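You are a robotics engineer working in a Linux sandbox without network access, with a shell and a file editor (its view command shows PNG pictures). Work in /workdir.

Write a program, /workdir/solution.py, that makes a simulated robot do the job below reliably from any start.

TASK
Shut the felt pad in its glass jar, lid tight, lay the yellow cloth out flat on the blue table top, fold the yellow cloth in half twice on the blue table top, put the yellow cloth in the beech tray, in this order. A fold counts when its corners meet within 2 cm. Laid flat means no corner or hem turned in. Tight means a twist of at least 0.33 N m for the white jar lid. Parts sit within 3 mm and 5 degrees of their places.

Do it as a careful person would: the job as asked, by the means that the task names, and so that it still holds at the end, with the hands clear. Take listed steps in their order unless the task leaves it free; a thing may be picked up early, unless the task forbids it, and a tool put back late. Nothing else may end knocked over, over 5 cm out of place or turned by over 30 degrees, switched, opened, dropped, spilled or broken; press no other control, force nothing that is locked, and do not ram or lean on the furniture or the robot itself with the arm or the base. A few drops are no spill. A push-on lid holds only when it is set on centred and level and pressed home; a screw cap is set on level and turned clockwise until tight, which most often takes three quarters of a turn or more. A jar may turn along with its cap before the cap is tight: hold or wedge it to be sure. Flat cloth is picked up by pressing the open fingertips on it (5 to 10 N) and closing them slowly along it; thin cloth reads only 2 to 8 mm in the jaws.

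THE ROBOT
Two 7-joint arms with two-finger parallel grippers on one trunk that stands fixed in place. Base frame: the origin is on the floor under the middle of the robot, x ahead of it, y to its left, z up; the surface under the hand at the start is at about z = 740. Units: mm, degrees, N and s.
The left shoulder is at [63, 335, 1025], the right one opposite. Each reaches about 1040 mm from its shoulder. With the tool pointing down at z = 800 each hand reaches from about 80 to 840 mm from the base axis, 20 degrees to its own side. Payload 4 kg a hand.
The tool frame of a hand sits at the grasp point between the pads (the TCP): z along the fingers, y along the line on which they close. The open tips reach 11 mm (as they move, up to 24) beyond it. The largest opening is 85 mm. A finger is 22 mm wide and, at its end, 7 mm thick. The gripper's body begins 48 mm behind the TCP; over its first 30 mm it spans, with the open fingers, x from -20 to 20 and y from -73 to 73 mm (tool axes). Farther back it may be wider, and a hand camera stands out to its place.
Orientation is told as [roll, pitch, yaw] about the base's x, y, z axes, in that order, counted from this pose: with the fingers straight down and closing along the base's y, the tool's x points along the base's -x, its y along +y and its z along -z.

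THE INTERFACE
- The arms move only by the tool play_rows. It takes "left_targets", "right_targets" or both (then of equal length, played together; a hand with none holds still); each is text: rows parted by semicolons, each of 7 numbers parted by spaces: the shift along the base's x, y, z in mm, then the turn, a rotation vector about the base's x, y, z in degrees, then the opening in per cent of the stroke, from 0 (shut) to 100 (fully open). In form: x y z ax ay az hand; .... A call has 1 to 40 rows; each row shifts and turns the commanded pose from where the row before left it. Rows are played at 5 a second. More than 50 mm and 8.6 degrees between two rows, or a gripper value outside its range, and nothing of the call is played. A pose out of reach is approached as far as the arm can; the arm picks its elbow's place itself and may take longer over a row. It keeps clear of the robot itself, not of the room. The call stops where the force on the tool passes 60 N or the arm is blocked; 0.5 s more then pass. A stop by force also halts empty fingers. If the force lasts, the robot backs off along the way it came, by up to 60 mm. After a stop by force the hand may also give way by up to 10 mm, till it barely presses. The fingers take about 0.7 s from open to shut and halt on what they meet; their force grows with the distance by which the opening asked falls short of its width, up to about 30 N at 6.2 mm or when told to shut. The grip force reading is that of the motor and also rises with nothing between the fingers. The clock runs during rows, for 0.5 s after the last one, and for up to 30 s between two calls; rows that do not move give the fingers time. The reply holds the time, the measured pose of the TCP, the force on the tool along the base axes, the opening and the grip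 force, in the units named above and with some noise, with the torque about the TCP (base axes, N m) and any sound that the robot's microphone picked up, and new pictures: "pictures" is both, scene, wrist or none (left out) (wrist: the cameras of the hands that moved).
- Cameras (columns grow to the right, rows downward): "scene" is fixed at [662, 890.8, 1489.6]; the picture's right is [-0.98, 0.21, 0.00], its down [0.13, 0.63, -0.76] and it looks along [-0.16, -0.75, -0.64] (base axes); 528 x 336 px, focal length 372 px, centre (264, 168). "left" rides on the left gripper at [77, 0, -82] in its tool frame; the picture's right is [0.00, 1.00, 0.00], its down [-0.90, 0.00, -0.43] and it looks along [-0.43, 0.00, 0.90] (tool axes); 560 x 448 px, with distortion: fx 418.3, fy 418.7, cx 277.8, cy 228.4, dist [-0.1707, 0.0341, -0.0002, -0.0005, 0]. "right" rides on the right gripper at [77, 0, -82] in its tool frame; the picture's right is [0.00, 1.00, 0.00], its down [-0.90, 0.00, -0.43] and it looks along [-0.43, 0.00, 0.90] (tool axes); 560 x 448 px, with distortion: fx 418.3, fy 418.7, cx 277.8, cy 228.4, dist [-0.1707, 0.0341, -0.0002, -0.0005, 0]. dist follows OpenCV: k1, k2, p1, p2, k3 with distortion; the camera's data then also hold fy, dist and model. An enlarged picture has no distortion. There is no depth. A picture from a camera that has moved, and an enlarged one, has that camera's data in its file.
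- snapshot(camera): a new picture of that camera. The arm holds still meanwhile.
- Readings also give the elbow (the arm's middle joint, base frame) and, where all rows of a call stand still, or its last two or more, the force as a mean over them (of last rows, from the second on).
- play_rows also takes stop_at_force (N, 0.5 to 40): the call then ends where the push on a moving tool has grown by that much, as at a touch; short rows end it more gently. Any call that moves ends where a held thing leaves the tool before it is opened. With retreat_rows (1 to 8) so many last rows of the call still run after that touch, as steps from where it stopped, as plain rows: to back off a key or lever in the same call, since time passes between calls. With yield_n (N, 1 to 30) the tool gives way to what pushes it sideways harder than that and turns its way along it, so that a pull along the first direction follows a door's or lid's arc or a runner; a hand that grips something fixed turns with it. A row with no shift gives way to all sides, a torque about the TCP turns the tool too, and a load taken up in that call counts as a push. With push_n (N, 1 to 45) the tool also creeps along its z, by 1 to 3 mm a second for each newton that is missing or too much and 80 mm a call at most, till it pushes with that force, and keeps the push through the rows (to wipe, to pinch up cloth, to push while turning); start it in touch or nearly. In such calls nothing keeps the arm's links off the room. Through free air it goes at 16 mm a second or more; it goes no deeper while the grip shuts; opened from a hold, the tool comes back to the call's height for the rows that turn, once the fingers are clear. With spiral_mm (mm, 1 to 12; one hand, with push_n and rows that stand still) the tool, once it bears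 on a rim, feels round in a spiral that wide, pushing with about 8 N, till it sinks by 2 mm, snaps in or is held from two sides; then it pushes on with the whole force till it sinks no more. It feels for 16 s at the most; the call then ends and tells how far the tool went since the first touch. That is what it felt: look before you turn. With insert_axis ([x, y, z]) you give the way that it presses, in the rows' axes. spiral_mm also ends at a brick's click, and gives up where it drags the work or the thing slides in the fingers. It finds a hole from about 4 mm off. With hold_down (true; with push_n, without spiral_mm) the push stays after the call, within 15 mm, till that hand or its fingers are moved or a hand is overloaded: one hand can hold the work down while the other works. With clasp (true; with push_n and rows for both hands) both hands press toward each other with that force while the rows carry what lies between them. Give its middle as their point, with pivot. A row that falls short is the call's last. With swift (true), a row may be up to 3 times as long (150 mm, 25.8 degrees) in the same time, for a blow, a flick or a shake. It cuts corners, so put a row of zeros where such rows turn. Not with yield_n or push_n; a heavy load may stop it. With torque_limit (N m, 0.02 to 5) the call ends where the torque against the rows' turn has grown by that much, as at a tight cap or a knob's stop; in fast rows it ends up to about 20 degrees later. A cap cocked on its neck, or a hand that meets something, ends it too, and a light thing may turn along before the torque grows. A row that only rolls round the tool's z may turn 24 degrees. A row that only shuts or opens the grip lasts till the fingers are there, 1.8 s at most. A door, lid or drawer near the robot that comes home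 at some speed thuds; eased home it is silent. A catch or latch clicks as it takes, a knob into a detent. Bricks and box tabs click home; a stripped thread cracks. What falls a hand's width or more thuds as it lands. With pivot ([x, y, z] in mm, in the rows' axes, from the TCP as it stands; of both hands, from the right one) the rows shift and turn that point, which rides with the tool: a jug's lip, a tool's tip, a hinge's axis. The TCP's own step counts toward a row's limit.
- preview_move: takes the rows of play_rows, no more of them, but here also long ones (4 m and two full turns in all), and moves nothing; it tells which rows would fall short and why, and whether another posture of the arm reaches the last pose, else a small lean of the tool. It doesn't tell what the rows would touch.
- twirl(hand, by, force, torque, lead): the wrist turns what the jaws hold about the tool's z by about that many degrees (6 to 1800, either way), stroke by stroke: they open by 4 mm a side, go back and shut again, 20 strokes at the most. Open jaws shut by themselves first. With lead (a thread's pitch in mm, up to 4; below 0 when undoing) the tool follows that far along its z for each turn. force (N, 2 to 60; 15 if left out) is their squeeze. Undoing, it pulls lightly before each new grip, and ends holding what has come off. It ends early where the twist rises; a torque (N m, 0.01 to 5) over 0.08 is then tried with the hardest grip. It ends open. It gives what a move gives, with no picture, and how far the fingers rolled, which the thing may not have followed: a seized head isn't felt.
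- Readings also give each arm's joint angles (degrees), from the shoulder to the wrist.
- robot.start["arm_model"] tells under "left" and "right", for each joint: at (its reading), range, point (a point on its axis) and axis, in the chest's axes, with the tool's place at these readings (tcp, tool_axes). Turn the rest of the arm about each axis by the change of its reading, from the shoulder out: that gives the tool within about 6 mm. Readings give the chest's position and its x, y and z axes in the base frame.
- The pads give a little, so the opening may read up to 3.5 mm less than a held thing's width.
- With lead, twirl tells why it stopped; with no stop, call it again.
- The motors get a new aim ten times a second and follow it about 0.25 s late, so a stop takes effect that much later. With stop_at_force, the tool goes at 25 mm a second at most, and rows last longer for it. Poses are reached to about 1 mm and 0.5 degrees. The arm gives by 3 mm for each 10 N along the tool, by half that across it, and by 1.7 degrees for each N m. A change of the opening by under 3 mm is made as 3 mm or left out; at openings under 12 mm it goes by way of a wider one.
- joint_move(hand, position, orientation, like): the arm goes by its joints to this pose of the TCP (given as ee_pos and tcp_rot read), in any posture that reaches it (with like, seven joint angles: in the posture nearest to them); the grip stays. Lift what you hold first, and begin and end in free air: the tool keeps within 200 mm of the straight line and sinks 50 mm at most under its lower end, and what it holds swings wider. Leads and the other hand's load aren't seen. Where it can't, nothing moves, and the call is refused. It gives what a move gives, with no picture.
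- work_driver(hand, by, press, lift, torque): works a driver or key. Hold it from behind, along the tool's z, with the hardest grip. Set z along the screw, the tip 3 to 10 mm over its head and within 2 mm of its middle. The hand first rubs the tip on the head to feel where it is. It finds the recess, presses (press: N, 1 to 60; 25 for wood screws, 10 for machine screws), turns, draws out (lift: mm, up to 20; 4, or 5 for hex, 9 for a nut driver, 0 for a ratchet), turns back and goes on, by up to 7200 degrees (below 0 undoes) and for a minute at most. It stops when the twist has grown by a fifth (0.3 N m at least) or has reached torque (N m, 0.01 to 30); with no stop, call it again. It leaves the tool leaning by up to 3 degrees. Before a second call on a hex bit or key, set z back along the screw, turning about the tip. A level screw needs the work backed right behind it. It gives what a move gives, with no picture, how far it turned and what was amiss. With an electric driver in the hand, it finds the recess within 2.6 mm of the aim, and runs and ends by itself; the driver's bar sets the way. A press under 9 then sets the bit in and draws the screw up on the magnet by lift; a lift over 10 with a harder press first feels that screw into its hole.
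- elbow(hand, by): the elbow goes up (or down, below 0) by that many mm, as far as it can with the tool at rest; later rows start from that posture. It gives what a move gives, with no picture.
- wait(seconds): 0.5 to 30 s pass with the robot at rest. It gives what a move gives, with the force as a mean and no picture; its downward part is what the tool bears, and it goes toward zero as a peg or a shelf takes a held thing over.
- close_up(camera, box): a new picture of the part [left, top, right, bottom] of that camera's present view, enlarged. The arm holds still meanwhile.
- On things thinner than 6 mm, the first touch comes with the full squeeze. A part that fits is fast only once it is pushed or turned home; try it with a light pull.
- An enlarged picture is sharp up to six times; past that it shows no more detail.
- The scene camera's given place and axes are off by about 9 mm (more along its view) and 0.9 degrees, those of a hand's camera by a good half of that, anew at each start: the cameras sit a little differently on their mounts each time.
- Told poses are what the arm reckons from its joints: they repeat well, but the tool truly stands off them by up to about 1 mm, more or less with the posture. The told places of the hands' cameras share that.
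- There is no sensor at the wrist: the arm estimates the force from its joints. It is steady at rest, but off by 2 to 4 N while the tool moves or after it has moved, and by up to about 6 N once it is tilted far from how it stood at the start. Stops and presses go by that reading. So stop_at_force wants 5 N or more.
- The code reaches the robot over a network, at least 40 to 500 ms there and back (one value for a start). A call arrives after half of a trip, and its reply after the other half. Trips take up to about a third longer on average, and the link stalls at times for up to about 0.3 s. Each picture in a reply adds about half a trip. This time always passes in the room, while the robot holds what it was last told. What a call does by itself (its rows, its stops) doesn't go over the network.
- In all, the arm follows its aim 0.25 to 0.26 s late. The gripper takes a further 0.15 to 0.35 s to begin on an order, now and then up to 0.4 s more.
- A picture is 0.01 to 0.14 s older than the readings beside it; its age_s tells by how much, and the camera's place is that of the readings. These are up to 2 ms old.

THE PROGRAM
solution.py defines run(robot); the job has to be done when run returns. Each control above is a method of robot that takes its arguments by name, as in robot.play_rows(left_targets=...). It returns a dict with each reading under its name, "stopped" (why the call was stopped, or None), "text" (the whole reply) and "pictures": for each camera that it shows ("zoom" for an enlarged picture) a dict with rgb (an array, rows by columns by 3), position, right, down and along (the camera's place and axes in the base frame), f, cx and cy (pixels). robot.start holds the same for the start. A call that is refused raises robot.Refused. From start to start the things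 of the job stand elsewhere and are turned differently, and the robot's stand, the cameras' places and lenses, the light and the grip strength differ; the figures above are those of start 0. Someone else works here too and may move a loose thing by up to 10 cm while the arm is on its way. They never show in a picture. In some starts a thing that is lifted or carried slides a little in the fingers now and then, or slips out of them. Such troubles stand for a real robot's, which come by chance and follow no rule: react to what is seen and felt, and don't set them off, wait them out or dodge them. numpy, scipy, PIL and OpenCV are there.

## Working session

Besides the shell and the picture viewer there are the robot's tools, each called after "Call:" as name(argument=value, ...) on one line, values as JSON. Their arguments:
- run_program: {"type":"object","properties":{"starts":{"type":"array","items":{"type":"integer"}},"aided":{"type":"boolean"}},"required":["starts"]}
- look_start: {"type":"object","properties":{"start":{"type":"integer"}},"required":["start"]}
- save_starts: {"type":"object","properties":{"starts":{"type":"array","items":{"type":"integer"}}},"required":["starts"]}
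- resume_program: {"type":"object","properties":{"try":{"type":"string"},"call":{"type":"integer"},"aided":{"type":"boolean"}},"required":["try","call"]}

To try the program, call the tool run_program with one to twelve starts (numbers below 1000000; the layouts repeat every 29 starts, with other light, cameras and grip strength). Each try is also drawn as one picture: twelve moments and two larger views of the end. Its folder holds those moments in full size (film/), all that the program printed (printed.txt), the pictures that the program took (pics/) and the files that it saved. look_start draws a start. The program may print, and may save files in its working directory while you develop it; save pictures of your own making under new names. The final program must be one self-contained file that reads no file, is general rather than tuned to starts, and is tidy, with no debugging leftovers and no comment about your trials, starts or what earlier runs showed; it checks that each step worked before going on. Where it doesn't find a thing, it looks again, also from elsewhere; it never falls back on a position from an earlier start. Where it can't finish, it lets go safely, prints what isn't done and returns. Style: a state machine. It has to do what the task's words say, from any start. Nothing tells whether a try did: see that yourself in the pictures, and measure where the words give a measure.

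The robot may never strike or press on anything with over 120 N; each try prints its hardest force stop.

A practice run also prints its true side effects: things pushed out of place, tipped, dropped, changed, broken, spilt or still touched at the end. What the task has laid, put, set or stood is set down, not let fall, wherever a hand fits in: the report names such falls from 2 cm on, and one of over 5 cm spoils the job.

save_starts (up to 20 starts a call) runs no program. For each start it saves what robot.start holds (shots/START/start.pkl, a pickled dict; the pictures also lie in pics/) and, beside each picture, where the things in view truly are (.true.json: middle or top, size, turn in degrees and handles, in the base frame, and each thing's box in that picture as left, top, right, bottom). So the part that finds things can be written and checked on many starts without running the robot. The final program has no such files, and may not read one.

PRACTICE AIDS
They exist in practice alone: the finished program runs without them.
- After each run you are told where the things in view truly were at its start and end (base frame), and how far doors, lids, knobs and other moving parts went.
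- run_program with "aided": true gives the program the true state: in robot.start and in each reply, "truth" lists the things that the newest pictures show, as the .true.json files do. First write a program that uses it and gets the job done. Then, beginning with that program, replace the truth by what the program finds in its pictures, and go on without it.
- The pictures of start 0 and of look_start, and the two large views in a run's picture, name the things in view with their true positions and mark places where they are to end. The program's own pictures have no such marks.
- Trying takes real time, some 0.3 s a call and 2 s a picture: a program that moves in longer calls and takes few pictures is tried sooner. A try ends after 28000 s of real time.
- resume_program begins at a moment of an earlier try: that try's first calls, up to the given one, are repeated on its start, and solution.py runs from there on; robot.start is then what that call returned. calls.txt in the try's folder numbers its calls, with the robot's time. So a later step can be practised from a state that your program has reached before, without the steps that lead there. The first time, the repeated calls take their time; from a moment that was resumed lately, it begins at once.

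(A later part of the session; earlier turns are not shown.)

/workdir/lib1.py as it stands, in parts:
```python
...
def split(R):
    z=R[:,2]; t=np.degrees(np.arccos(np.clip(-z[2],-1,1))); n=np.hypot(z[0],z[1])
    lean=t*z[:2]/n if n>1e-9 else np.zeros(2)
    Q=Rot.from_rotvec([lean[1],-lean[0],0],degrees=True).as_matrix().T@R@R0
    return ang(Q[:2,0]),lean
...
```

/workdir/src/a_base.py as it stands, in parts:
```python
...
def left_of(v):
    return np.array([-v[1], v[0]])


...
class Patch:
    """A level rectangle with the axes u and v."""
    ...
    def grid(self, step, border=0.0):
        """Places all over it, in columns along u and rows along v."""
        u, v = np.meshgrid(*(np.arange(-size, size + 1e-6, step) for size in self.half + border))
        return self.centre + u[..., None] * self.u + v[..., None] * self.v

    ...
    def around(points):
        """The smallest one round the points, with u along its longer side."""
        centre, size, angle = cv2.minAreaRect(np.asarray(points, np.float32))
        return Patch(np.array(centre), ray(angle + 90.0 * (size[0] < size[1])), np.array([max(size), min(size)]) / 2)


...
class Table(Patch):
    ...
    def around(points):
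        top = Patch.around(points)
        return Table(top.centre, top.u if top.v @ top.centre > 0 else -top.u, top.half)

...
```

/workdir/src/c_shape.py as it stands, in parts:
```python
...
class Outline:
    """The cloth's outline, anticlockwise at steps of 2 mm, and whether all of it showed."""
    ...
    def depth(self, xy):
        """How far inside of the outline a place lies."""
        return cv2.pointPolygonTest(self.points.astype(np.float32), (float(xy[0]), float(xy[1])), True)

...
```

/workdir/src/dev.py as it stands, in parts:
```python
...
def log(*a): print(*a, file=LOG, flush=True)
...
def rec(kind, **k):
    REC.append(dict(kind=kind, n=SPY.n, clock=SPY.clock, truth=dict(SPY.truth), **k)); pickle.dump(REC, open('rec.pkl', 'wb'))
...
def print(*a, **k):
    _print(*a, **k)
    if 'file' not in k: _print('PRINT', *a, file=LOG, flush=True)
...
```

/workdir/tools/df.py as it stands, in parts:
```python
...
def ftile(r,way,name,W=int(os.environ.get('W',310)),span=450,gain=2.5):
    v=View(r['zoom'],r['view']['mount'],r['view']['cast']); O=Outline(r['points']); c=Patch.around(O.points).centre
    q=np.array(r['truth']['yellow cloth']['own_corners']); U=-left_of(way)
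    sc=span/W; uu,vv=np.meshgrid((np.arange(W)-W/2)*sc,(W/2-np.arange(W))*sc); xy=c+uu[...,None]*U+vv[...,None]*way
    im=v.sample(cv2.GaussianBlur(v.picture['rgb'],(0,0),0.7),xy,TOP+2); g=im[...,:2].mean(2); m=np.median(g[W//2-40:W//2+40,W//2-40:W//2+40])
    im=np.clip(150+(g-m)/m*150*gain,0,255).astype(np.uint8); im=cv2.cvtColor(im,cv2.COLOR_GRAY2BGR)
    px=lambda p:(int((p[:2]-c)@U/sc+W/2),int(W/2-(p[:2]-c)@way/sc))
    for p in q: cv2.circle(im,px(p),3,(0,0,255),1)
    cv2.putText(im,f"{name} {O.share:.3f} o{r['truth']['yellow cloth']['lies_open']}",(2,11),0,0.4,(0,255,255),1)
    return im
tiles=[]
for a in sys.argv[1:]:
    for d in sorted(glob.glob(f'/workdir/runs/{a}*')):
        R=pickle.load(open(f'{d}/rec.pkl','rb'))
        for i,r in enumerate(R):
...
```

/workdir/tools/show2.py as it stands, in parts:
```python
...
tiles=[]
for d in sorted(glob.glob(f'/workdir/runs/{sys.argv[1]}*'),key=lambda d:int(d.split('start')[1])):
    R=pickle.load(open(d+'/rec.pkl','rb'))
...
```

```bash
cd /workdir && sed -n 230,416p src/a_base.py; sed -n 1,110p src/e_cell.py
```

```text
        above = centres[:, :, 2:] - self.things[:, 2]
        return (np.hypot(np.maximum(beside, 0.0), np.maximum(above, 0.0)) - radii[:, None]).min(axis=(1, 2))

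    def possible(self, side, poses, gap=0.0):
        """Those of the poses that the arm reaches without touching anything, the cheapest first, and the balls for each."""
        if not poses:
            return [], []
        reached, joints, balls = postures(side, poses)
        off_wall = (self.local(balls)[:, :, 1] + RADII).max(1) < self.half[1] + 6.0
        off_top = (balls[:, 1:, 2] - RADII[1:]).min(1) > TOP + 2.0
        off_stand = ((np.dstack([balls[:, :, 0], np.abs(balls[:, :, 1]), balls[:, :, 2]]) - STAND).max(2) > RADII).all(1)
        off_post = (np.linalg.norm(balls[:, :, :2], axis=2) > RADII + POST).all(1)
        kept = np.flatnonzero(reached & off_wall & off_top & off_stand & off_post)
        if not len(kept):
            return [], []
        fingers = np.array([[0.0, k * (gap / 2 + out), tip_length(gap) - back] for k in (-1, 1) for out, back in ((2, 9), (10, 36))])
        centres = np.array([poses[i].p + fingers @ poses[i].axes.T for i in kept])
        room = self.room(np.concatenate([centres, balls[kept, 1:len(HAND)]], 1),
                         np.concatenate([[10.0, 15.0, 10.0, 15.0], HAND[1:, 3]]))
        costs = np.maximum(0.0, [20.0 - room, 38.0 - joints[kept, 3], 0.8 * (joints[kept, 0] - 65.0)]).sum(0)
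        found = [(replace(poses[i], cost=poses[i].cost + cost), i) for i, cost, free in zip(kept, costs, room) if free > 1.0]
        found.sort(key=lambda item: item[0].cost)
        return [pose for pose, _ in found], balls[[i for _, i in found]]

    def rest(self, side):
        """Where an arm waits, out to its own side."""
        out = 1.0 if side == "left" else -1.0
        way = out * (25.0 + 1.3 * max(0.0, out * bearing(self.v)))
        return Pose(at(SHOULDER[side][:2] + 390.0 * ray(way), 1060.0), way)

    def first(self, side, poses, gap=0.0):
        """The cheapest possible one of the poses, with the other arm at rest; or None."""
        poses, balls = self.possible(side, list(poses), gap)
        resting = postures(OTHER[side], [self.rest(OTHER[side])])[2]
        return next((pose for pose, arm in zip(poses, balls) if arm_gaps(arm[None], resting)[0, 0] > 20.0), None)

    def clear(self, side, pose):
        """The pose taken up and back to where the hand can travel and turn."""
        back = max(0.0, self.local(pose.p)[1] - self.half[1] + 150.0)
        pose = pose.shifted(at(-back * self.v, max(0.0, TRAVEL - pose.p[2])))
        span = pose.p - WRIST * pose.axes[:, 2] - SHOULDER[side]
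        return pose.shifted(at(-unit(span[:2]) * 1.2 * max(0.0, norm(span) - 712.0), 0.0))

    def way(self, side, start, goal, gap=STROKE):
        """The steps from one pose to another by way of free air."""
        return [Step(self.clear(side, start)), Step(self.clear(side, goal), gap), Step(goal)]

    def choose(self, offers, gap=0.0, apart=12.0):
        """Of the poses on offer for one or both hands, the cheapest possible that keep the arms apart; or None."""
        if len(offers) == 1:
            found = {side: self.first(side, poses, gap) for side, poses in offers.items()}
            return found if all(found.values()) else None
        found = {side: self.possible(side, poses, gap) for side, poses in offers.items()}
        if not all(poses for poses, _ in found.values()):
            return None
        (left, left_balls), (right, right_balls) = ((found[side][0][:28], found[side][1][:28]) for side in SIDES)
        gaps = arm_gaps(left_balls, right_balls)
        cost = np.add.outer([pose.cost for pose in left], [pose.cost for pose in right])
        cost = cost + 0.6 * np.clip(apart + 30.0 - gaps, 0.0, None) + 1e6 * (gaps < apart)
        i, j = np.unravel_index(cost.argmin(), cost.shape)
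        return None if cost[i, j] >= 1e6 else {"left": left[i], "right": right[j]}


# ---------------------------------------------------------------- motion

@dataclass
class Step:
    """A straight stretch of a hand's way. No pose: stand still. No gap: keep the grip."""
    pose: Pose = None
    gap: float = None
    speed: float = 230.0
    rows: int = 1
    ramp: bool = False


def rows_between(start, goal, swing, first_gap, last_gap, count):
    """Rows of shift, turn and opening (mm) from one pose to another, the heading changing by `swing`."""
    rows, axes = [], start.axes
    for part in np.arange(1, count + 1) / count:
        tool = Pose(goal.p, start.heading + swing * part, start.lean + (goal.lean - start.lean) * part).axes
        rows.append([*(goal.p - start.p) / count, *Rotation.from_matrix(tool @ axes.T).as_rotvec(degrees=True),
                     first_gap + (last_gap - first_gap) * part])
        axes = tool
    return rows


def targets(rows, part):
    """A part of each hand's rows as the robot takes them."""
    def text(row):
        return " ".join(f"{x:.3f}" for x in (*row[:6], np.clip(100.0 * row[6] / STROKE, 0.0, 100.0)))

    return {side + "_targets": "; ".join(map(text, rows[side][part])) for side in rows}


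class Arms:
    """Plays ways of one or both hands as rows, and keeps the newest readings."""

    def __init__(self, robot):
        self.robot = robot
        self.reply = robot.start
        self.asked = {side: STROKE for side in SIDES}

    def pose(self, side):
        return read_pose(self.reply, side)

    def gap(self, side):
        return self.reply[side + "_finger_gap"]

    def grip(self, side):
        return self.reply[side + "_grasp_force"]

    def force(self, side):
        return np.array(self.reply[side + "_contact_force"], float)

    def call(self, control, **arguments):
        try:
            reply = getattr(self.robot, control)(**arguments)
        except self.robot.Refused as refusal:
            raise Trouble(f"{control} was refused: {refusal}")
        if "left_ee_pos" in reply:
            self.reply = reply
        return reply

    def play(self, ways, pictures="none", **options):
        """Plays lists of steps, side by side; returns why the robot stopped early, or None."""
        rows = self._rows(ways)
        self.asked.update({side: rows[side][-1][-1] for side in ways})
        total = len(next(iter(rows.values())))
        for first in range(0, total, 40):
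            reply = self.call("play_rows", pictures=pictures if first + 40 >= total else "none",
                              **targets(rows, slice(first, first + 40)), **options)
            if reply["stopped"]:
                return reply["stopped"]
        return None

    def can_play(self, ways):
        """Asks the robot whether its arms could go these ways from where they stand."""
        try:
            return "fall short" not in self.call("preview_move", **targets(self._rows(ways, coarse=True), slice(40)))["text"]
        except Trouble:
            return False

    def _rows(self, ways, coarse=False):
        now = {side: (self.pose(side), self._spin(side), self.asked[side]) for side in ways}
        rows = {side: [] for side in ways}
        for steps in itertools.zip_longest(*ways.values(), fillvalue=Step()):
            stretches, count = {}, 1
            for side, step in zip(ways, steps):
                start, start_spin, gap = now[side]
                goal = step.pose or start
                now[side] = (goal, spin(side, goal) if step.pose else start_spin, gap if step.gap is None else step.gap)
                swing = wrap(azimuth(side, goal.p) - azimuth(side, start.p)) + now[side][1] - start_spin
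                turn = 6.0 * max(norm(row[3:6]) for row in rows_between(start, goal, swing, gap, gap, 6))
                wanted = turn / 45.0 if coarse else max(step.rows, norm(goal.p - start.p) / (step.speed / 5), turn / 7.6)
                count = max(count, int(np.ceil(wanted - 1e-6)))
                stretches[side] = (start, goal, swing, gap if step.ramp else now[side][2], now[side][2])
            for side in ways:
                rows[side] += rows_between(*stretches[side], count)
        return rows

    def _spin(self, side):
        """The hand's heading from its arm's azimuth, counted on the side that the last joint stands on."""
        pose = self.pose(side)
        joint = self.reply[side + "_joint angles"][6] * (-1.0 if side == "left" else 1.0)
        return joint + wrap(spin(side, pose) - joint)

    def go(self, ways, tolerance=6.0, **options):
        """Plays the ways through free air and makes sure that the hands got to their ends."""
        stopped = self.play(ways, **options)
        goals = {side: [step for step in way if step.pose][-1:] for side, way in ways.items()}
        goals = {side: way for side, way in goals.items() if way}
        if not stopped and self._miss(goals) > tolerance:
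            stopped = self.play(goals, **options)
        if stopped or self._miss(goals) > tolerance:
            raise Trouble(stopped or "a hand fell short of its aim")

    def _miss(self, goals):
        misses = [max(norm(way[0].pose.p - self.pose(side).p),
                      np.degrees(Rotation.from_matrix(way[0].pose.axes @ self.pose(side).axes.T).magnitude()))
                  for side, way in goals.items()]
        return max(misses, default=0.0)

    def swing(self, side, pose):
        """Goes to a pose in free air by the joints, ending with the elbow up."""
        angles = Rotation.from_matrix(pose.axes @ np.diag([-1.0, 1.0, -1.0])).as_euler("xyz", degrees=True)
        self.call("joint_move", hand=side, position=pose.p.round(1).tolist(), orientation=angles.round(2).tolist(),
                  like=postures(side, [pose])[1][0].round(1).tolist())


# ---------------------------------------------------------------- looking about

def view_offers(side, target, distance, spin_by=0.0, aim=(17.0, 0.0), slant=0.0):
    """Poses from which the hand's camera sees the target, as nearly `slant` from straight above as may be."""
    way = azimuth(side, target)
    for angle in np.arange(-16.0, 57.0, 8.0):
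        down, out = ray(angle)
        lean = ray(way) * angle + turned(np.array(aim), way + spin_by)
        if norm(lean) < 66.0:
            yield Pose(target - distance * at(ray(way) * out, -down), way + spin_by, lean, abs(angle - slant)).carrying(CAMERA)


class Cell:
    """The arms and cameras, and what is known of the top and the things on it."""

    def __init__(self, robot):
        self.arms = Arms(robot)
        self.mounts = {camera: np.zeros(6) for camera in SIDES + ("scene",)}
        self.casts = {camera: np.zeros(2) for camera in self.mounts}
        self.top = self.tray = self.outline = None
        self.blue, self.places = [], {}

    def table(self, without=(), cloth=False):
        """The top with the things that the hands have to keep off."""
        things = [[*xy, TOP + disc.height, disc.radius] for disc, xy in self.places.items() if disc not in without]
        if self.tray:
            rim = Outline.through(replace(self.tray, half=self.tray.half - 4.0).corners).points[::8]
            things += [[*xy, TRAY_RIM, 7.0] for xy in rim]
        if cloth and self.outline:
            spots = np.vstack([self.outline.points[::7], Patch.around(self.outline.points).grid(25.0).reshape(-1, 2)])
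            depths = [self.outline.depth(xy) for xy in spots]
            things += [[*xy, TOP + min(25.0 + 1.2 * depth, 85.0), min(depth, 17.0) + 1.0]
                       for xy, depth in zip(spots, depths) if depth > -1.0]
        return replace(self.top, things=np.reshape(things, (-1, 4)))

    def nearer(self, xy):
        return min(SIDES, key=lambda side: norm(xy - SHOULDER[side][:2]))

    def view(self, camera):
        """The camera's picture from the newest reply, or else a new one."""
        picture = (self.arms.reply.get("pictures") or {}).get(camera)
        if picture is None:
            picture = self.arms.call("snapshot", camera=camera)["pictures"][camera]
        cast = View(picture, cast=self.casts[camera]).colour_cast()
        if cast is not None:
            self.casts[camera] = cast
        return View(picture, self.mounts[camera], self.casts[camera])

    def enlarged(self, camera, view, outline):
        """The part of the camera's view that holds this outline."""
        pixels = view.pixels([at(xy, TOP) for xy in outline.points[::4]])
        box = np.clip([*pixels.min(0) - 25.0, *pixels.max(0) + 25.0], 0.0, np.tile(view.light.shape[::-1], 2))
        picture = self.arms.call("close_up", camera=camera, box=box.astype(int).tolist())["pictures"]["zoom"]
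        return View(picture, self.mounts[camera], self.casts[camera])

    def away(self, side):
        return norm(self.arms.pose(side).p - self.top.rest(side).p) > 20.0

    def retire(self, sides=SIDES):
        """Takes these hands to rest: together, or else one by one, if need be by the joints."""
        arms = self.arms
        ways = {side: self.top.way(side, arms.pose(side), self.top.rest(side)) for side in sides if self.away(side)}
        if ways and arms.can_play(ways):
            return arms.go(ways, tolerance=15.0)
        for side in sorted(ways, key=lambda side: not arms.can_play({side: ways[side]})):
            if arms.can_play({side: ways[side]}):
                arms.go({side: ways[side]}, tolerance=15.0)
            else:
                arms.swing(side, self.top.rest(side))

    def travel(self, goals, gap=STROKE, pictures="none"):
        """Takes empty hands to their goals, and any other to rest. Tells whether there was a way."""
        for _ in range(2):
            ways = {side: self.top.way(side, self.arms.pose(side), goals.get(side) or self.top.rest(side), gap) + [Step(rows=2)]
                    for side in SIDES if side in goals or self.away(side)}
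            if self.arms.can_play(ways):
                self.arms.go(ways, pictures=pictures)
                return True
            self.retire()
        return False

    def look(self, side, target, distance, **how):
        """The view of a hand's camera on the target from this far or a little more; None if the hand can't get there."""
        for further in (0.0, 70.0, 140.0, 210.0):
            pose = self.table().first(side, view_offers(side, target, distance + further, **how))
            if pose and pose.p[2] > TOP + 120.0 and self.travel({side: pose}, pictures="wrist"):
                return self.view(side)
        return None

    def find_top(self):
        """A first idea of the blue top, from the fixed camera; the arms may hide parts of it, each time others."""
        view = self.view("scene")
        self.blue += [view.ground(blob, TOP) for blob in blobs(ndimage.binary_opening(view.blue), least=600)[:2]]
        if not self.blue:
            raise Trouble("the blue top does not show")
        fits = (Table.around(np.vstack(parts)) for count in (1, 2, 3) for parts in itertools.combinations(self.blue, count))
        self.top = min(fits, key=lambda top: norm(top.half - TOP_HALF))

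    def survey(self, shift=0.0):
        """Looks over the whole top, and measures it and the tray. Returns the views."""
        views = []
        for part in (0.5, 0.0, -0.55):
            xy = self.top.point(part * self.top.half[0] + shift, 0.0)
            views.append(self.look(self.nearer(xy), at(xy, TOP), 620.0, slant=8.0 + abs(shift) / 8.0))
        views = list(filter(None, views))
        if len(views) < 2:
            raise Trouble("the top can't be looked over")
        edges = [view.ground(blob, TOP) for view in views for blob in blobs(ndimage.binary_opening(view.blue, iterations=2), 1500)]
```

```bash
cd /workdir && sed -n 110,204p src/e_cell.py; awk '/^\[(20[0-9]|21[0-9]|22[0-9]|23[0-9]|24[0-3])\]/' runs/074_start154/log.txt | cut -c1-230 | grep -v -E "snapshot|close_up|press|squeeze|clamp|gather"; python - <<'E'
import cv2,numpy as np,glob
fs=[f'/workdir/runs/074_start150/{n}' for n in ('my_186_back_A.png','my_390_back_B.png','my_419_back_A.png','my_448_back_B.png')]
cv2.imwrite('/workdir/out/m.png',cv2.resize(np.hstack([cv2.imread(f) for f in fs]),None,fx=0.8,fy=0.8,interpolation=cv2.INTER_AREA))
E
```

```text
        edges = [view.ground(blob, TOP) for view in views for blob in blobs(ndimage.binary_opening(view.blue, iterations=2), 1500)]
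        self.top = Table.around(np.vstack([edge for edge in edges if self.top.margin(edge.mean(0)) > 0.0]))
        self.tray = next(filter(None, (find_tray(view, self.top) for view in views)), self.tray)
        outlines = list(filter(None, (Outline.find(view, self.top) for view in views)))
        self.outline = max(outlines, key=lambda outline: (outline.whole, outline.share), default=None)
        return views

    def search(self, discs):
        """Looks for these things all over the top, from other places each time, till all have shown."""
        for shift in (0.0, -110.0, 110.0):
            views = self.survey(shift)
            found = {disc: max((find_disc(view, disc, self.top, tray=self.tray) for view in views), key=lambda hit: hit[1])
                     for disc in discs}
            self.places = {disc: xy for disc, (xy, score) in found.items() if score > SHOWN[disc]}
            if len(self.places) == len(discs) and self.tray:
                return True
        return False

    def spot(self, disc, view):
        """Looks for the thing near its last place; notes and returns how far it has gone, or raises Trouble."""
        xy, score = find_disc(view, disc, self.top, self.places[disc]) if view else (None, 0.0)
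        if score < SHOWN[disc]:
            raise Trouble(f"the {disc.name} does not show where it was")
        gone, self.places[disc] = norm(xy - self.places[disc]), xy
        return gone

    def calibrate(self, side, known):
        """Finds how the hand's camera truly sits, from views of the jar's rim; `known`: the jar's place is known well."""
        sights = []
        for distance, spin_by, aim in ((520.0, 0.0, (12.0, 20.0)), (520.0, 0.0, (12.0, -20.0)), (230.0, -60.0, (8.0, -12.0)),
                                       (230.0, 0.0, (34.0, 0.0)), (230.0, 60.0, (8.0, 12.0))):
            view = self.look(side, at(self.places[JAR], JAR.level), distance, spin_by=spin_by, aim=aim)
            if view is None:
                continue
            guesses = [View(view.picture, np.array([0.0, 0.0, forward, 0.0, 0.0, 0.0]), view.cast) for forward in range(-24, 25, 8)]
            (xy, score), view = max(((find_disc(guess, JAR, self.top, self.places[JAR], 40.0), guess) for guess in guesses),
                                    key=lambda hit: hit[0][1])
            if score > SHOWN[JAR]:
                rim = at(xy, JAR.level)
                sights.append((view.picture, view.pixels(rim), 0.5 + norm(rim - view.position) / 700.0))

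        def misfit(x):
            misses = [(View(picture, x[:6]).ground(pixel, JAR.level)[0] - self.places[JAR] - x[6:]) / spread
                      for picture, pixel, spread in sights]
            return np.concatenate(misses + [x[:3] / [3.5, 3.5, 7.0], x[3:6] / 0.4, x[6:] / (1.0 if known else 30.0)])

        fit = least_squares(misfit, np.zeros(8))
        if len(sights) >= (2 if known else 3) and np.abs(fit.fun[:-8]).max() < 3.5:
            self.mounts[side], self.places[JAR] = fit.x[:6], self.places[JAR] + fit.x[6:]
        elif not known:
            raise Trouble(f"the views of the jar from the {side} hand do not agree")

    def look_at_cloth(self, near, level, closely):
        """The cloth's whole outline, seen from above, and if wished enlarged; it is looked for round `near` first."""
        side, best = self.nearer(near), None
        for hand, distance, spin_by in ((side, 620.0, 0.0), (side, 680.0, 0.0), (side, 680.0, 40.0), (OTHER[side], 680.0, 0.0)):
            view = self.look(hand, at(near, TOP), distance, spin_by=spin_by, aim=(20.0, 0.0), slant=8.0)
            outline = view and Outline.find(view, self.top, level)
            if outline:
                best, near = outline, Patch.around(outline.points).centre
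                if outline.whole:
                    best = closely and Outline.find(self.enlarged(hand, view, outline), self.top, level) or outline
                    break
        if best is None:
            self.survey()
            best = self.outline
        if best is None:
            raise Trouble("the cloth does not show")
        self.outline = best
        return best

    def look_at_tray(self):
        view = self.look(self.nearer(self.tray.centre), at(self.tray.centre, TOP), 560.0, slant=8.0)
        tray = view and find_tray(view, self.top)
        if tray:
            self.tray = tray
        else:
            self.survey()

    def let_go(self):
        """Sets down whatever the hands may hold, opens them and takes them up."""
        arms = self.arms
        shut = [side for side in SIDES if arms.asked[side] < arms.gap(side) - 1.0]
        if shut and self.top:
            inward = max(60.0 - self.top.half[1] - self.top.local(arms.pose(side).p)[1] for side in shut)
            if inward > 45.0:
                arms.play({side: [Step(arms.pose(side).shifted(at(self.top.v * (inward + 60.0), 0.0)), speed=100.0)] for side in shut})
            for side in shut:
                pose = arms.pose(side)
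                arms.play({side: [Step(pose.raised(min(0.0, TOP + 27.0 - pose.p[2])), speed=100.0)]}, stop_at_force=7.0)
        arms.play({side: [Step(gap=min(STROKE, max(arms.gap(side) + 22.0, PINCH)), rows=5, ramp=True)] for side in SIDES})
        low = [side for side in SIDES if arms.pose(side).p[2] < TRAVEL]
        if low:
            arms.play({side: [Step(arms.pose(side).shifted(-45.0 * arms.pose(side).axes[:, 2] + 10.0 * UP), speed=100.0),
                              Step(arms.pose(side).shifted(-45.0 * arms.pose(side).axes[:, 2] + 110.0 * UP))] for side in low})
[200] 431.8s 11r retire<rehearse  |l [ 416.5  500.6 1060.2] h25 l[0 0] F[ 1.4 -0.1  0.2] Mz-0.18 gap 85.1/0
[203] 436.8s 21r travel<set_on  |l [466.4 241.1 832.3] h-95 l[0 0] F[ 1.1 -0.6  2.6] Mz0.0 gap 50.4/0 |r [ 449.5 -104.4  831.9] h-92 l[0 8] F[0.7 0.  2.2] Mz0.48 gap 50.4/0
[204] 437.8s 2r set_on<pinch  |l [466.5 240.8 772.8] h-95 l[0 0] F[ 0.9 -0.5  0. ] Mz-0.01 gap 50.4/0 |r [ 449.3 -103.   774.2] h-92 l[0 8] F[0.1 0.6 0.5] Mz0.28 gap 50.4/0
[208] 453.3s 18r follow<lay_down  |l [ 269.4   -6.3 1108.4] h-2 l[0 0] F[1.8 0.6 0.3] Mz-0.24 gap 2.4/43 |r [ 605.3   -8.2 1106.2] h1 l[12  1] F[-0.5  0.5  0.9] Mz-0.06 gap 2.4/43
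[209] 454.1s 1r follow<stretch  |l [ 270.9   -6.8 1107.7] h-2 l[0 0] F[1.9 1.7 0. ] Mz-0.13 gap 2.4/43 |r [ 606.6   -7.3 1104.5] h1 l[12  0] F[-1.3  0.1  0.6] Mz-0.02 gap 2.4/43
[210] 455.5s 4r stretch<lay_down {'stop_at_force': 5.0} |l [ 266.2   -6.2 1107.8] h-2 l[0 0] F[ 4.5 -0.5  1.6] Mz0.0 gap 2.4/42 |r [ 610.8   -7.6 1105.2] h1 l[12  0] F[-2.8 -0.2 -0.1] Mz0.04 gap 2.4/43
[212] PREVIEW can_follow<lay_down left : row 5 (row 5: the arm would meet the other arm; short by 26.0 mm and 23.0 degrees) | right : row 5 (row 5: the arm would meet the other arm; short by 96.0 mm and 22.0 degrees)
[213] 458.8s 11r follow<lay_down  |l [ 370.7  360.3 1108.5] h-2 l[0 0] F[4.4 0.3 1.1] Mz-0.16 gap 2.4/42 |r [ 704.3  346.3 1089.1] h1 l[35 49] F[-3.9 -0.8 -1.4] Mz0.02 gap 2.4/43
[214] 460.1s wait lay_down<lay_best {'seconds': 0.8}
[215] 463.9s 16r follow<lay_down  |l [370.5  44.7 819.5] h-2 l[ -1 -36] F[ 2.5 -0.5  1.7] Mz-0.13 gap 2.4/42 |r [707.4  33.  817.4] h1 l[ 24 -12] F[-1.9 -0.2  2.1] Mz0.16 gap 2.4/43
[216] 465.7s 6r follow<lay_down  |l [369.3  79.1 770.3] h-2 l[ -1 -36] F[ 2.7 -2.1 -0.4] Mz-0.06 gap 2.4/43 |r [701.5  71.  772.5] h1 l[ 37 -24] F[-2.9 -0.1  1. ] Mz-0.1 gap 2.4/43
[219] 468.2s 6r follow<lay_down  |l [369.    9.7 769.4] h-2 l[0 0] F[3.6 0.1 2.3] Mz-0.01 gap 2.4/43 |r [706.2   9.  771.6] h1 l[24  0] F[-2.3 -0.8  0.6] Mz-0.16 gap 2.4/42
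[220] 469.6s 4r release<lay_down {'push_n': 4.0} |l [368.8   9.8 767.7] h-2 l[0 0] F[4.2 0.1 4.2] Mz-0.07 gap 2.4/43 |r [706.3   8.8 771.1] h1 l[24  0] F[-2.9 -1.1  3.4] Mz-0.14 gap 2.4/43
[221] 471.8s 8r release<lay_down {'push_n': 4.0} |l [367.5 -15.4 763.2] h-2 l[0 0] F[4.3 0.8 2. ] Mz0.09 gap 50.4/1 |r [708.9 -16.  763.5] h1 l[24  0] F[-0.8 -0.1  1.2] Mz-0.08 gap 50.4/0
[222] 473.4s 5r release<lay_down {'push_n': 6.0} |l [360.  -30.6 762.3] h-2 l[0 0] F[4.6 3.8 5.9] Mz-0.02 gap 50.8/2 |r [717.3 -29.6 763.3] h1 l[24  1] F[-3.2  0.5  6.5] Mz-0.01 gap 50.8/2
[223] 474.5s 3r release<lay_down  |l [357.5 -30.  829.7] h-2 l[0 0] F[2.6 0.2 1.2] Mz-0.11 gap 50.4/0 |r [718.2 -31.6 829.9] h1 l[24  1] F[ 0.2 -0.5  0.5] Mz-0.08 gap 50.4/0
[225] 478.8s 18r travel<look {'pictures': 'wrist'} |l [ 444.   149.  1245.3] h-26 l[ 25 -12] F[-0.2 -1.6  1.9] Mz0.24 gap 85.1/0 |r [ 415.4 -500.2 1061. ] h-25 l[0 0] F[0.1 0.5 1.4] Mz0.09 gap 85.1/0
[228] 482.2s 11r retire<rehearse  |l [ 416.2  500.6 1059.7] h25 l[0 0] F[ 1.3 -0.2  1.6] Mz0.04 gap 85.1/0
[231] 485.5s 13r travel<set_on  |l [358.4 197.4 835. ] h54 l[0 0] F[1.8 0.6 1. ] Mz0.08 gap 0.0/26
[232] 486.5s 2r set_on<touch  |l [359.3 198.  776.6] h54 l[0 0] F[2.  1.5 1.3] Mz0.05 gap 0.0/26
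[235] 491.7s 4r release<sweep {'push_n': 4.0} |l [359.2 198.1 765.6] h54 l[0 0] F[ 1.3 -0.1  2.9] Mz-0.01 gap 0.0/25
[236] 493.9s 8r release<sweep {'push_n': 4.0} |l [330.3 219.5 758.3] h53 l[0 0] F[ 2.3 -0.2  1.5] Mz-0.03 gap 70.8/0
[237] 495.0s 3r release<sweep  |l [330.7 218.6 828.8] h53 l[0 0] F[1.2 0.9 2. ] Mz-0.04 gap 70.8/0
[239] 499.1s 17r travel<look {'pictures': 'wrist'} |l [ 428.1  147.1 1245. ] h-27 l[ 25 -13] F[ 1.1 -1.3  0.2] Mz-0.09 gap 85.1/0
[242] 502.9s 11r retire<rehearse  |l [ 416.4  500.  1059. ] h25 l[0 0] F[2.6 0.4 0.9] Mz0.09 gap 85.1/0
[243] PREVIEW rehearse<pick left : row 6, 7, 8, 9, 10, 11 (row 6: joint 1 at its end (1 is at the shoulder); short by 80.0 mm and 27.0 degrees)
```

View /workdir/out/m.png

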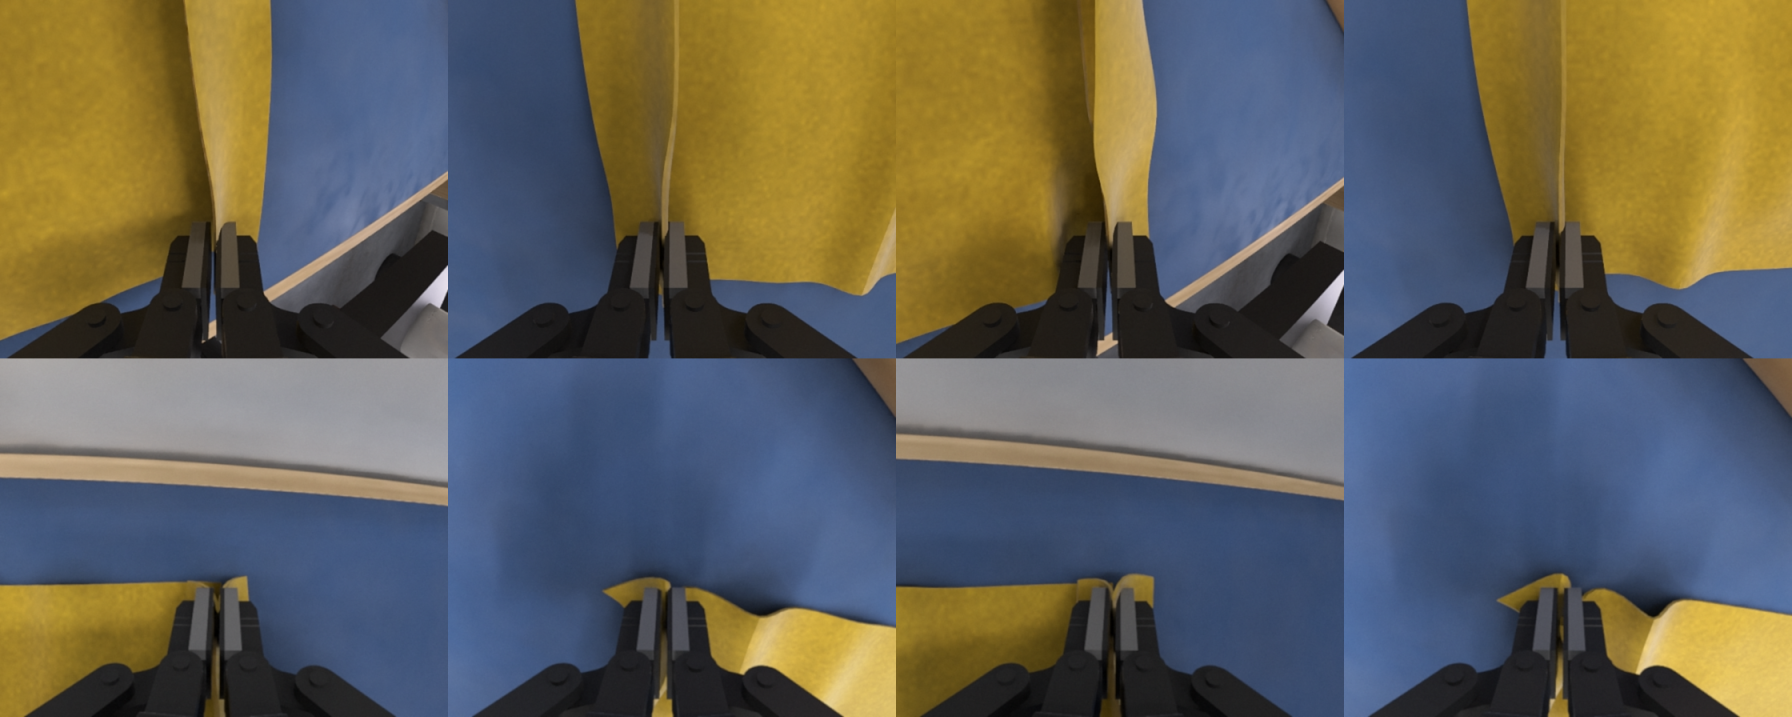

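```bash
cd /workdir && cat > tools/sw.py <<'E'
exec(open('/workdir/tools/df.py').read().split('tiles=[]')[0])
tiles=[]
for d in sorted(glob.glob(f'/workdir/runs/{sys.argv[1]}*')):
    R=pickle.load(open(f'{d}/rec.pkl','rb'))
    for i,r in enumerate(R):
        if r['kind']=='sweep' and i+1<len(R) and R[i-2]['kind']=='plan':
            way=R[i-2]['way']; U=-left_of(way); c=Patch.around(R[i-1]['points']).centre; W=230
            a=ftile(R[i-1],way,f"{d[-3:]} n{r['n']}",W=W); b=ftile(R[i+1],way,'->',W=W)
            for p in r['at']: cv2.circle(a,(int((p-c)@U*W/450+W/2),int(W/2-(p-c)@way*W/450)),7,(0,255,0),1)
            q0,q1=[np.array(x['truth']['yellow cloth']['own_corners'])[:,:2] for x in (R[i-1],R[i+1])]; o=np.argsort(q0@way)
            cv2.putText(b,str(((q1-q0)@way)[o].round().astype(int).tolist()),(30,W-40),0,0.45,(0,255,255),1)
            tiles+=[a,b]
print(len(tiles)); grid(tiles[:48],8)
E
python tools/sw.py 074; python - <<'E'
import json,glob
print(open('/workdir/runs/074_start154/calls.txt').read()[-600:])
E
```

```text
50
1071.8 s play_rows
648 1075.2 s play_rows
649 1077.3 s play_rows
650 1078.7 s wait
651 1084.1 s play_rows
652 1085.3 s play_rows
653 1086.7 s play_rows
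654 1088.8 s play_rows
655 1090.2 s play_rows
656 1090.3 s preview_move
657 1095.0 s play_rows
658 1095.4 s close_up
659 1095.8 s preview_move
660 1098.6 s play_rows
661 1098.7 s preview_move
662 1098.8 s preview_move
663 1102.8 s play_rows
664 1103.8 s play_rows
665 1106.2 s play_rows
666 1108.4 s play_rows
667 1111.5 s play_rows
668 1112.9 s play_rows
669 1115.1 s play_rows
670 1117.1 s play_rows
671 1119.0 s play_rows
672 1121.0 s play_rows
```

View /workdir/out/m.png

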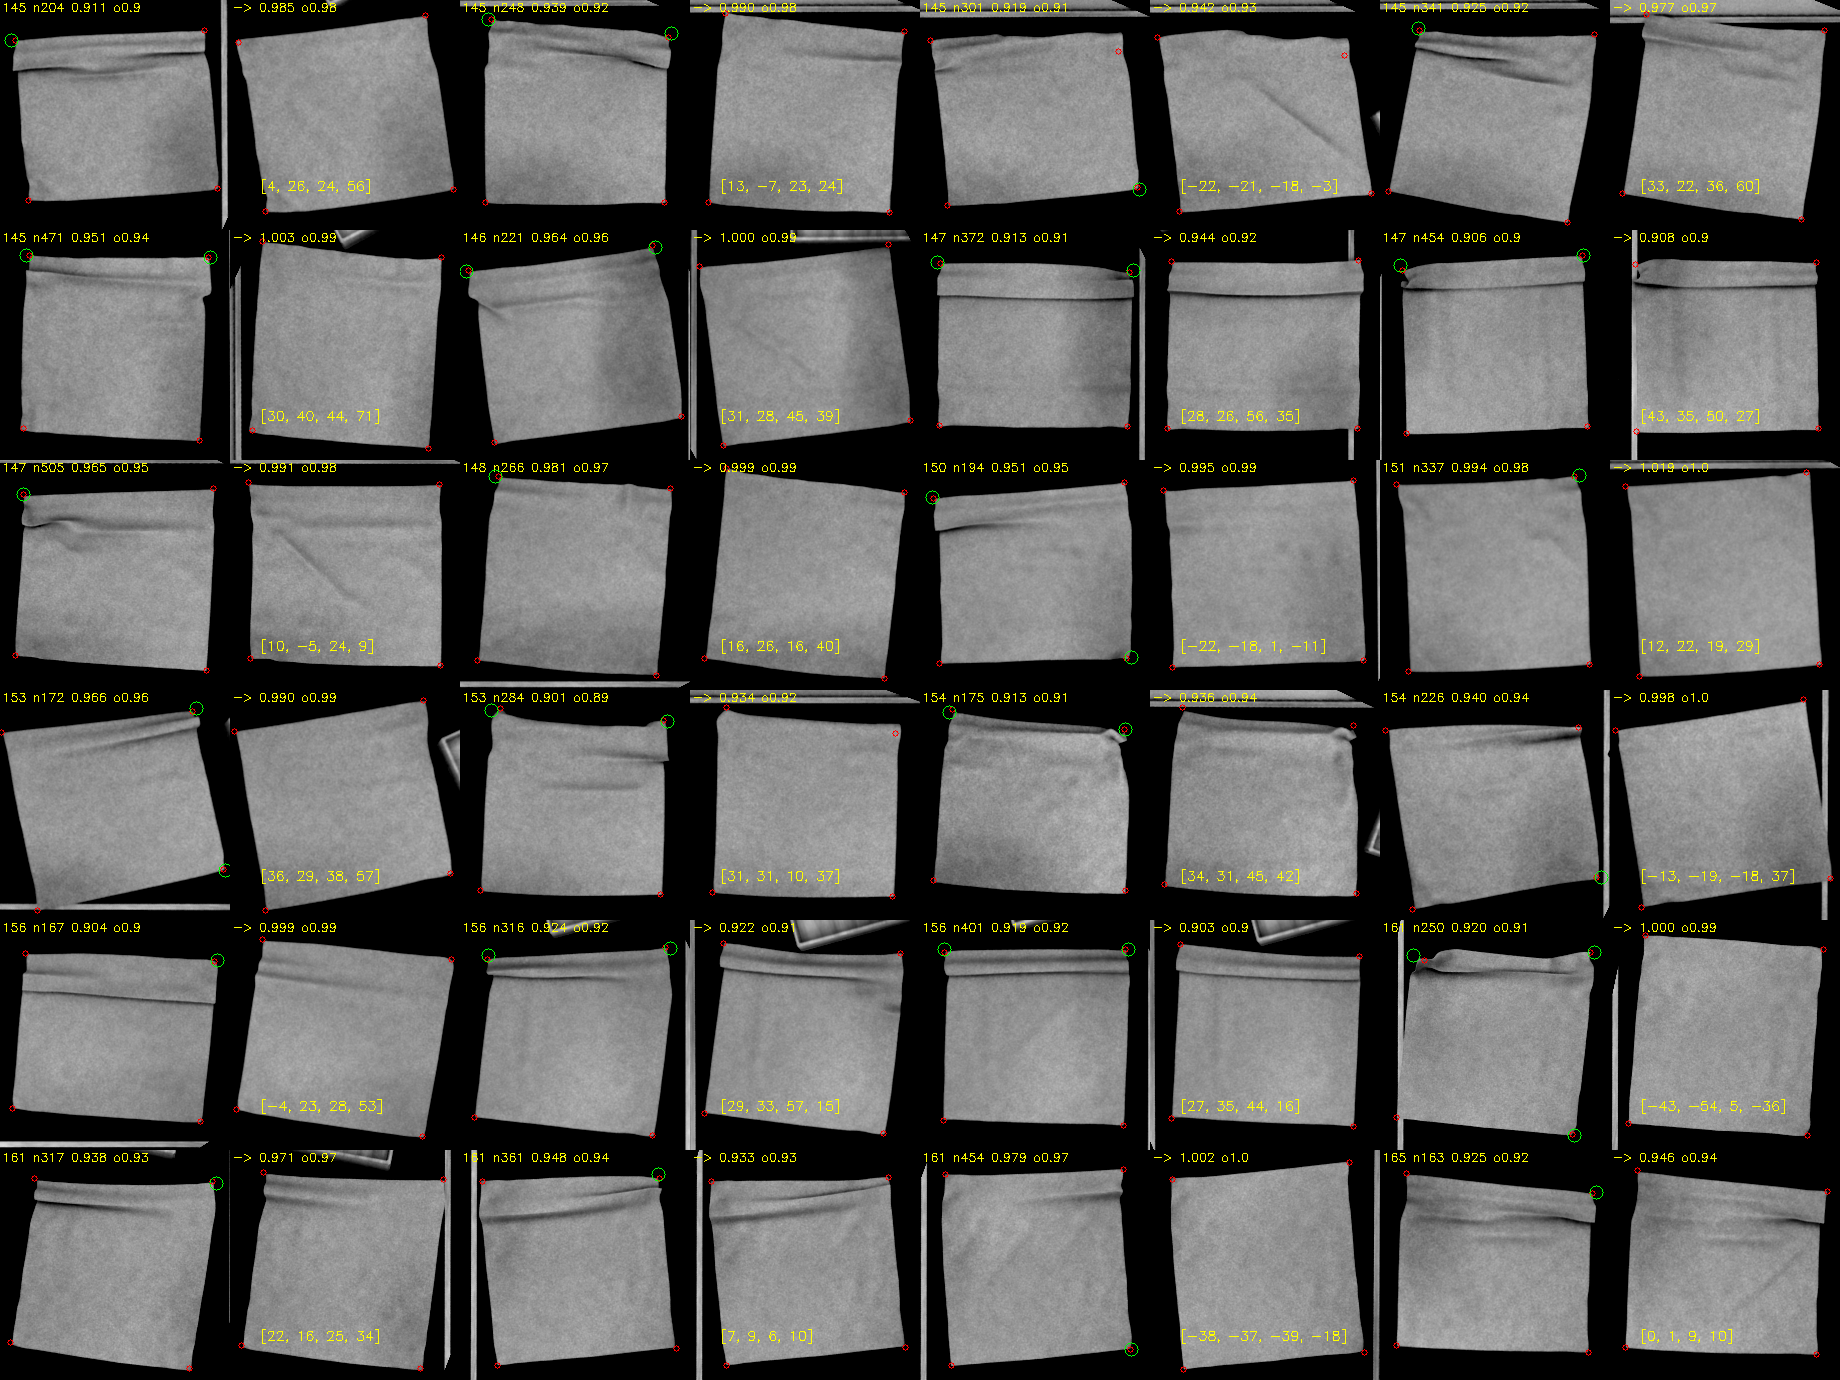

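```bash
cd /workdir && ls runs/074_start154/film | head -20; python - <<'E'
exec(open('/workdir/tools/v0.py').read())
import re,collections
S=collections.defaultdict(list)
for d in sorted(glob.glob('/workdir/runs/074*')):
    L=open(d+'/log.txt').read().split('\n'); R=pickle.load(open(f'{d}/rec.pkl','rb'))
    V=[]; v=None
    for l in L:
        if 'VARIANT' in l: v=l.split()[-1]
        if l.startswith('  PLAN'): V.append(v if ' whole' in l else None)
    k=-1
    for i,r in enumerate(R):
        if r['kind']=='plan':
            k+=1
            if V[k] and i+1<len(R) and R[i+1]['kind']=='look' and R[i-1]['kind']=='look':
                O=Outline(R[i+1]['points']); b=Outline(R[i-1]['points']).share; q=np.array(R[i+1]['truth']['yellow cloth']['own_corners'])[:,:2]; q=q[np.argsort(q@r['way'])]
                if b>0.78:
                    dep=[O.depth(x) for x in q]; S[V[k]].append((O.share,max(dep[2:]),max(dep[:2])))
for v,a in S.items():
    a=np.array(a); print(v,len(a),'share',a[:,0].mean().round(3),'held in',(a[:,1]>7).mean().round(2),'trail in',(a[:,2]>7).mean().round(2), np.sort(a[:,1]).round()[-12:])
fs=sorted(glob.glob('/workdir/runs/074_start154/film/*'))[-3:]+sorted(glob.glob('/workdir/runs/074_start165/film/*'))[-3:]
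ims=[cv2.resize(cv2.imread(f),(600,400)) for f in fs]
cv2.imwrite('/workdir/out/m.png',np.vstack([np.hstack(ims[:3]),np.hstack(ims[3:])]))
E
grep -h "PREVIEW" runs/074*/log.txt | sed -E 's/^\[[0-9]+\] PREVIEW //; s/row [0-9, ]+\(row [0-9]+: //g; s/; short by[^)]*\)//g' | cut -c1-150 | sort | uniq -c | sort -rn | head -24; grep -B12 -A3 "blocked" runs/074_start148/log.txt | cut -c1-250 | tail -18
```

```text
00_0s.png
01_33s.png
02_78s.png
03_119s.png
04_172s.png
05_254s.png
06_391s.png
07_541s.png
08_705s.png
09_826s.png
10_968s.png
11_1121s.png
B 31 share 0.887 held in 0.06 trail in 0.03 [-2. -1. -1. -1. -1. -0.  0.  0.  3.  5. 12. 13.]
A 37 share 0.864 held in 0.11 trail in 0.03 [ 1.  1.  1.  2.  2.  4.  6.  6.  7.  8. 13. 17.]
    160 rehearse<pick left : joint 1 at its end (1 is at the shoulder)
     61 rehearse<pick left : joint 6, 7 at its end (1 is at the shoulder)
     21 can_follow<lay_down left : the arm would meet the other arm | right : the arm would meet the other arm
     18 rehearse<pick left : the arm would meet the other arm
     11 rehearse<pick left : joint 1 at its end (1 is at the shoulder) | right : the arm would meet the other arm
      9 rehearse<pick left : the arm would meet the other arm | right : the arm would meet the other arm
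      8 rehearse<pick right : the arm would meet the other arm
      4 rehearse<pick left : joint 6, 7 at its end (1 is at the shoulder) | right : the arm would meet
      4 rehearse<pick left : joint 1 at its end (1 is at the shoulder) | right : the arm would meet the other arm; short by 
      3 rehearse<pick left : joint 1 at its end (1 is at the shoulder) | right : the arm would meet the other arm; short by 31.0 mm and 2
      3 rehearse<pick left : joint 1 at its end (1 is at the shoulder) | right : the arm would meet the other arm; short
      3 rehearse<pick left : joint 1 at its end (1 is at the shoulder) | right : the arm would meet the o
      2 travel<look right : the arm would meet the other arm
      2 retire<travel right : the arm would meet the other arm
      2 retire<travel right : joint 7 at its end (1 is at the shoulder)
      2 retire<travel left : the arm would meet the other arm
      2 retire<travel left : joint 6 at its end (1 is at the shoulder)
      2 retire<travel left : joint 1, 6 at its end (1 is at the shoulder)
      2 rehearse<pick left : joint 7 at its end (1 is at the shoulder)
      2 rehearse<pick left : joint 6, 7 at its end (1 is at the shoulder) | right : the arm would meet th
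      2 rehearse<pick left : joint 3, 7 at its end (1 is at the shoulder)
      2 rehearse<pick left : joint 3, 5 at its end (1 is at the shoulder)
      2 rehearse<pick left : joint 1 at its end (1 is at the shoulder) | right : the arm would meet the other arm; short by 36.0 m
      2 rehearse<pick left : joint 1 at its end (1 is at the shoulder) | right : the arm would meet the other arm; short by 31.0 mm 
[307] 720.1s 9r press<gather {'push_n': 16.3} |l [545.4 -69.5 757.2] h1 l[24  0] F[-2.1  2.5 16.6] Mz0.12 gap 79.6/7 |r [700.1 -67.2 755.2] h1 l[1 0] F[-4.8 -1.3 16.7] Mz0.02 gap 80.0/7
[308] 722.4s 8r gather<pinch {'push_n': 17.3} |l [543.1 -71.4 767.9] h1 l[25  0] F[-0.8  1.3 19.4] Mz0.12 gap 15.2/9 |r [702.4 -67.3 766.4] h0 l[1 0] F[-2.4 -3.2 19.4] Mz-0.08 gap 15.6/22
[309] 724.0s 4r clamp<pinch {'push_n': 17.3} |l [543.2 -70.4 768.1] h1 l[24  0] F[ 0.9  1.7 16.5] Mz0.08 gap 12.4/42 |r [702.4 -67.8 766.4] h0 l[1 0] F[-1.1 -1.7 17.7] Mz-0.03 gap 13.6/45
[310] Nones snapshot PEEKAT<clamp {'camera': 'scene'}
   now shut l 12.4/42 r 13.6/45 open 0.43 top 773.0 q [[718, 76, 743], [722, -214, 748], [721, -217, 747], [715, 75, 741]] sides [290, 3, 292, 3] diag 293,289
[311] 726.2s 7r follow<lay_down  |l [516.1  -2.5 961.4] h-0 l[23  0] F[ 1.8 -1.2 -1.6] Mz0.12 gap 11.6/39 |r [674.9 -13.5 956.4] h1 l[-1 24] F[-1.4 -1.   1.3] Mz-0.16 gap 12.8/41
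[312] 729.1s 8r follow<lay_down  |l [562.9 254.9 975.3] h-0 l[24  0] F[ 0.3 -0.4  0.6] Mz0.12 gap 11.6/38 |r [713.1 241.  965.1] h0 l[24 36] F[ 0.5 -0.1  0.2] Mz-0.07 gap 12.8/41
[313] 730.5s wait lay_down<fold {'seconds': 0.8}
[314] Nones snapshot PEEKAT<lay_down {'camera': 'scene'}
   now hung l 11.6/39 r 12.8/41 open 0.06 top 971.0 q [[753, 257, 818], [753, 242, 806], [751, 247, 794], [739, 253, 810]] sides [19, 13, 20, 16] diag 26,18
[315] 735.6s 19r follow<lay_down  |l [559.5 -61.8 791. ] h-0 l[37 48] F[4.9 0.1 1.3] Mz-0.05 gap 3.6/44 |r [721.5 -60.5 788.9] h0 l[ 0 48] F[-3.3 -0.2  0.9] Mz-0.18 gap 12.8/41
[316] 744.7s 40r follow<lay_down  |l [584.8 -67.4 783.9] h1 l[28 39] F[7.3 1.  1.1] Mz0.2 gap 3.6/45 |r [675.4 -73.1 775. ] h66 l[-8 48] F[-4.9 -0.3  5.2] Mz0.03 gap 6.4/12
      ! stops so far: 1 | stopped in row 40 (right hand): the arm was blocked; the commanded pose is now the measured one
PRINT second_fold: stopped in row 40 (right hand): the arm was blocked; the commanded pose is now the measured one
[317] 746.0s 1r let_go<make_safe {'stop_at_force': 7.0} |l [586.6 -66.6 770.8] h1 l[28 39] F[7.  0.5 6.5] Mz0.21 gap 3.6/45
      ! stops so far: 1
[318] 747.2s 1r let_go<make_safe {'stop_at_force': 7.0} |r [676.8 -73.2 774.4] h65 l[-8 49] F[-3.9 -0.3  2.6] Mz-0.01 gap 6.0/12
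```

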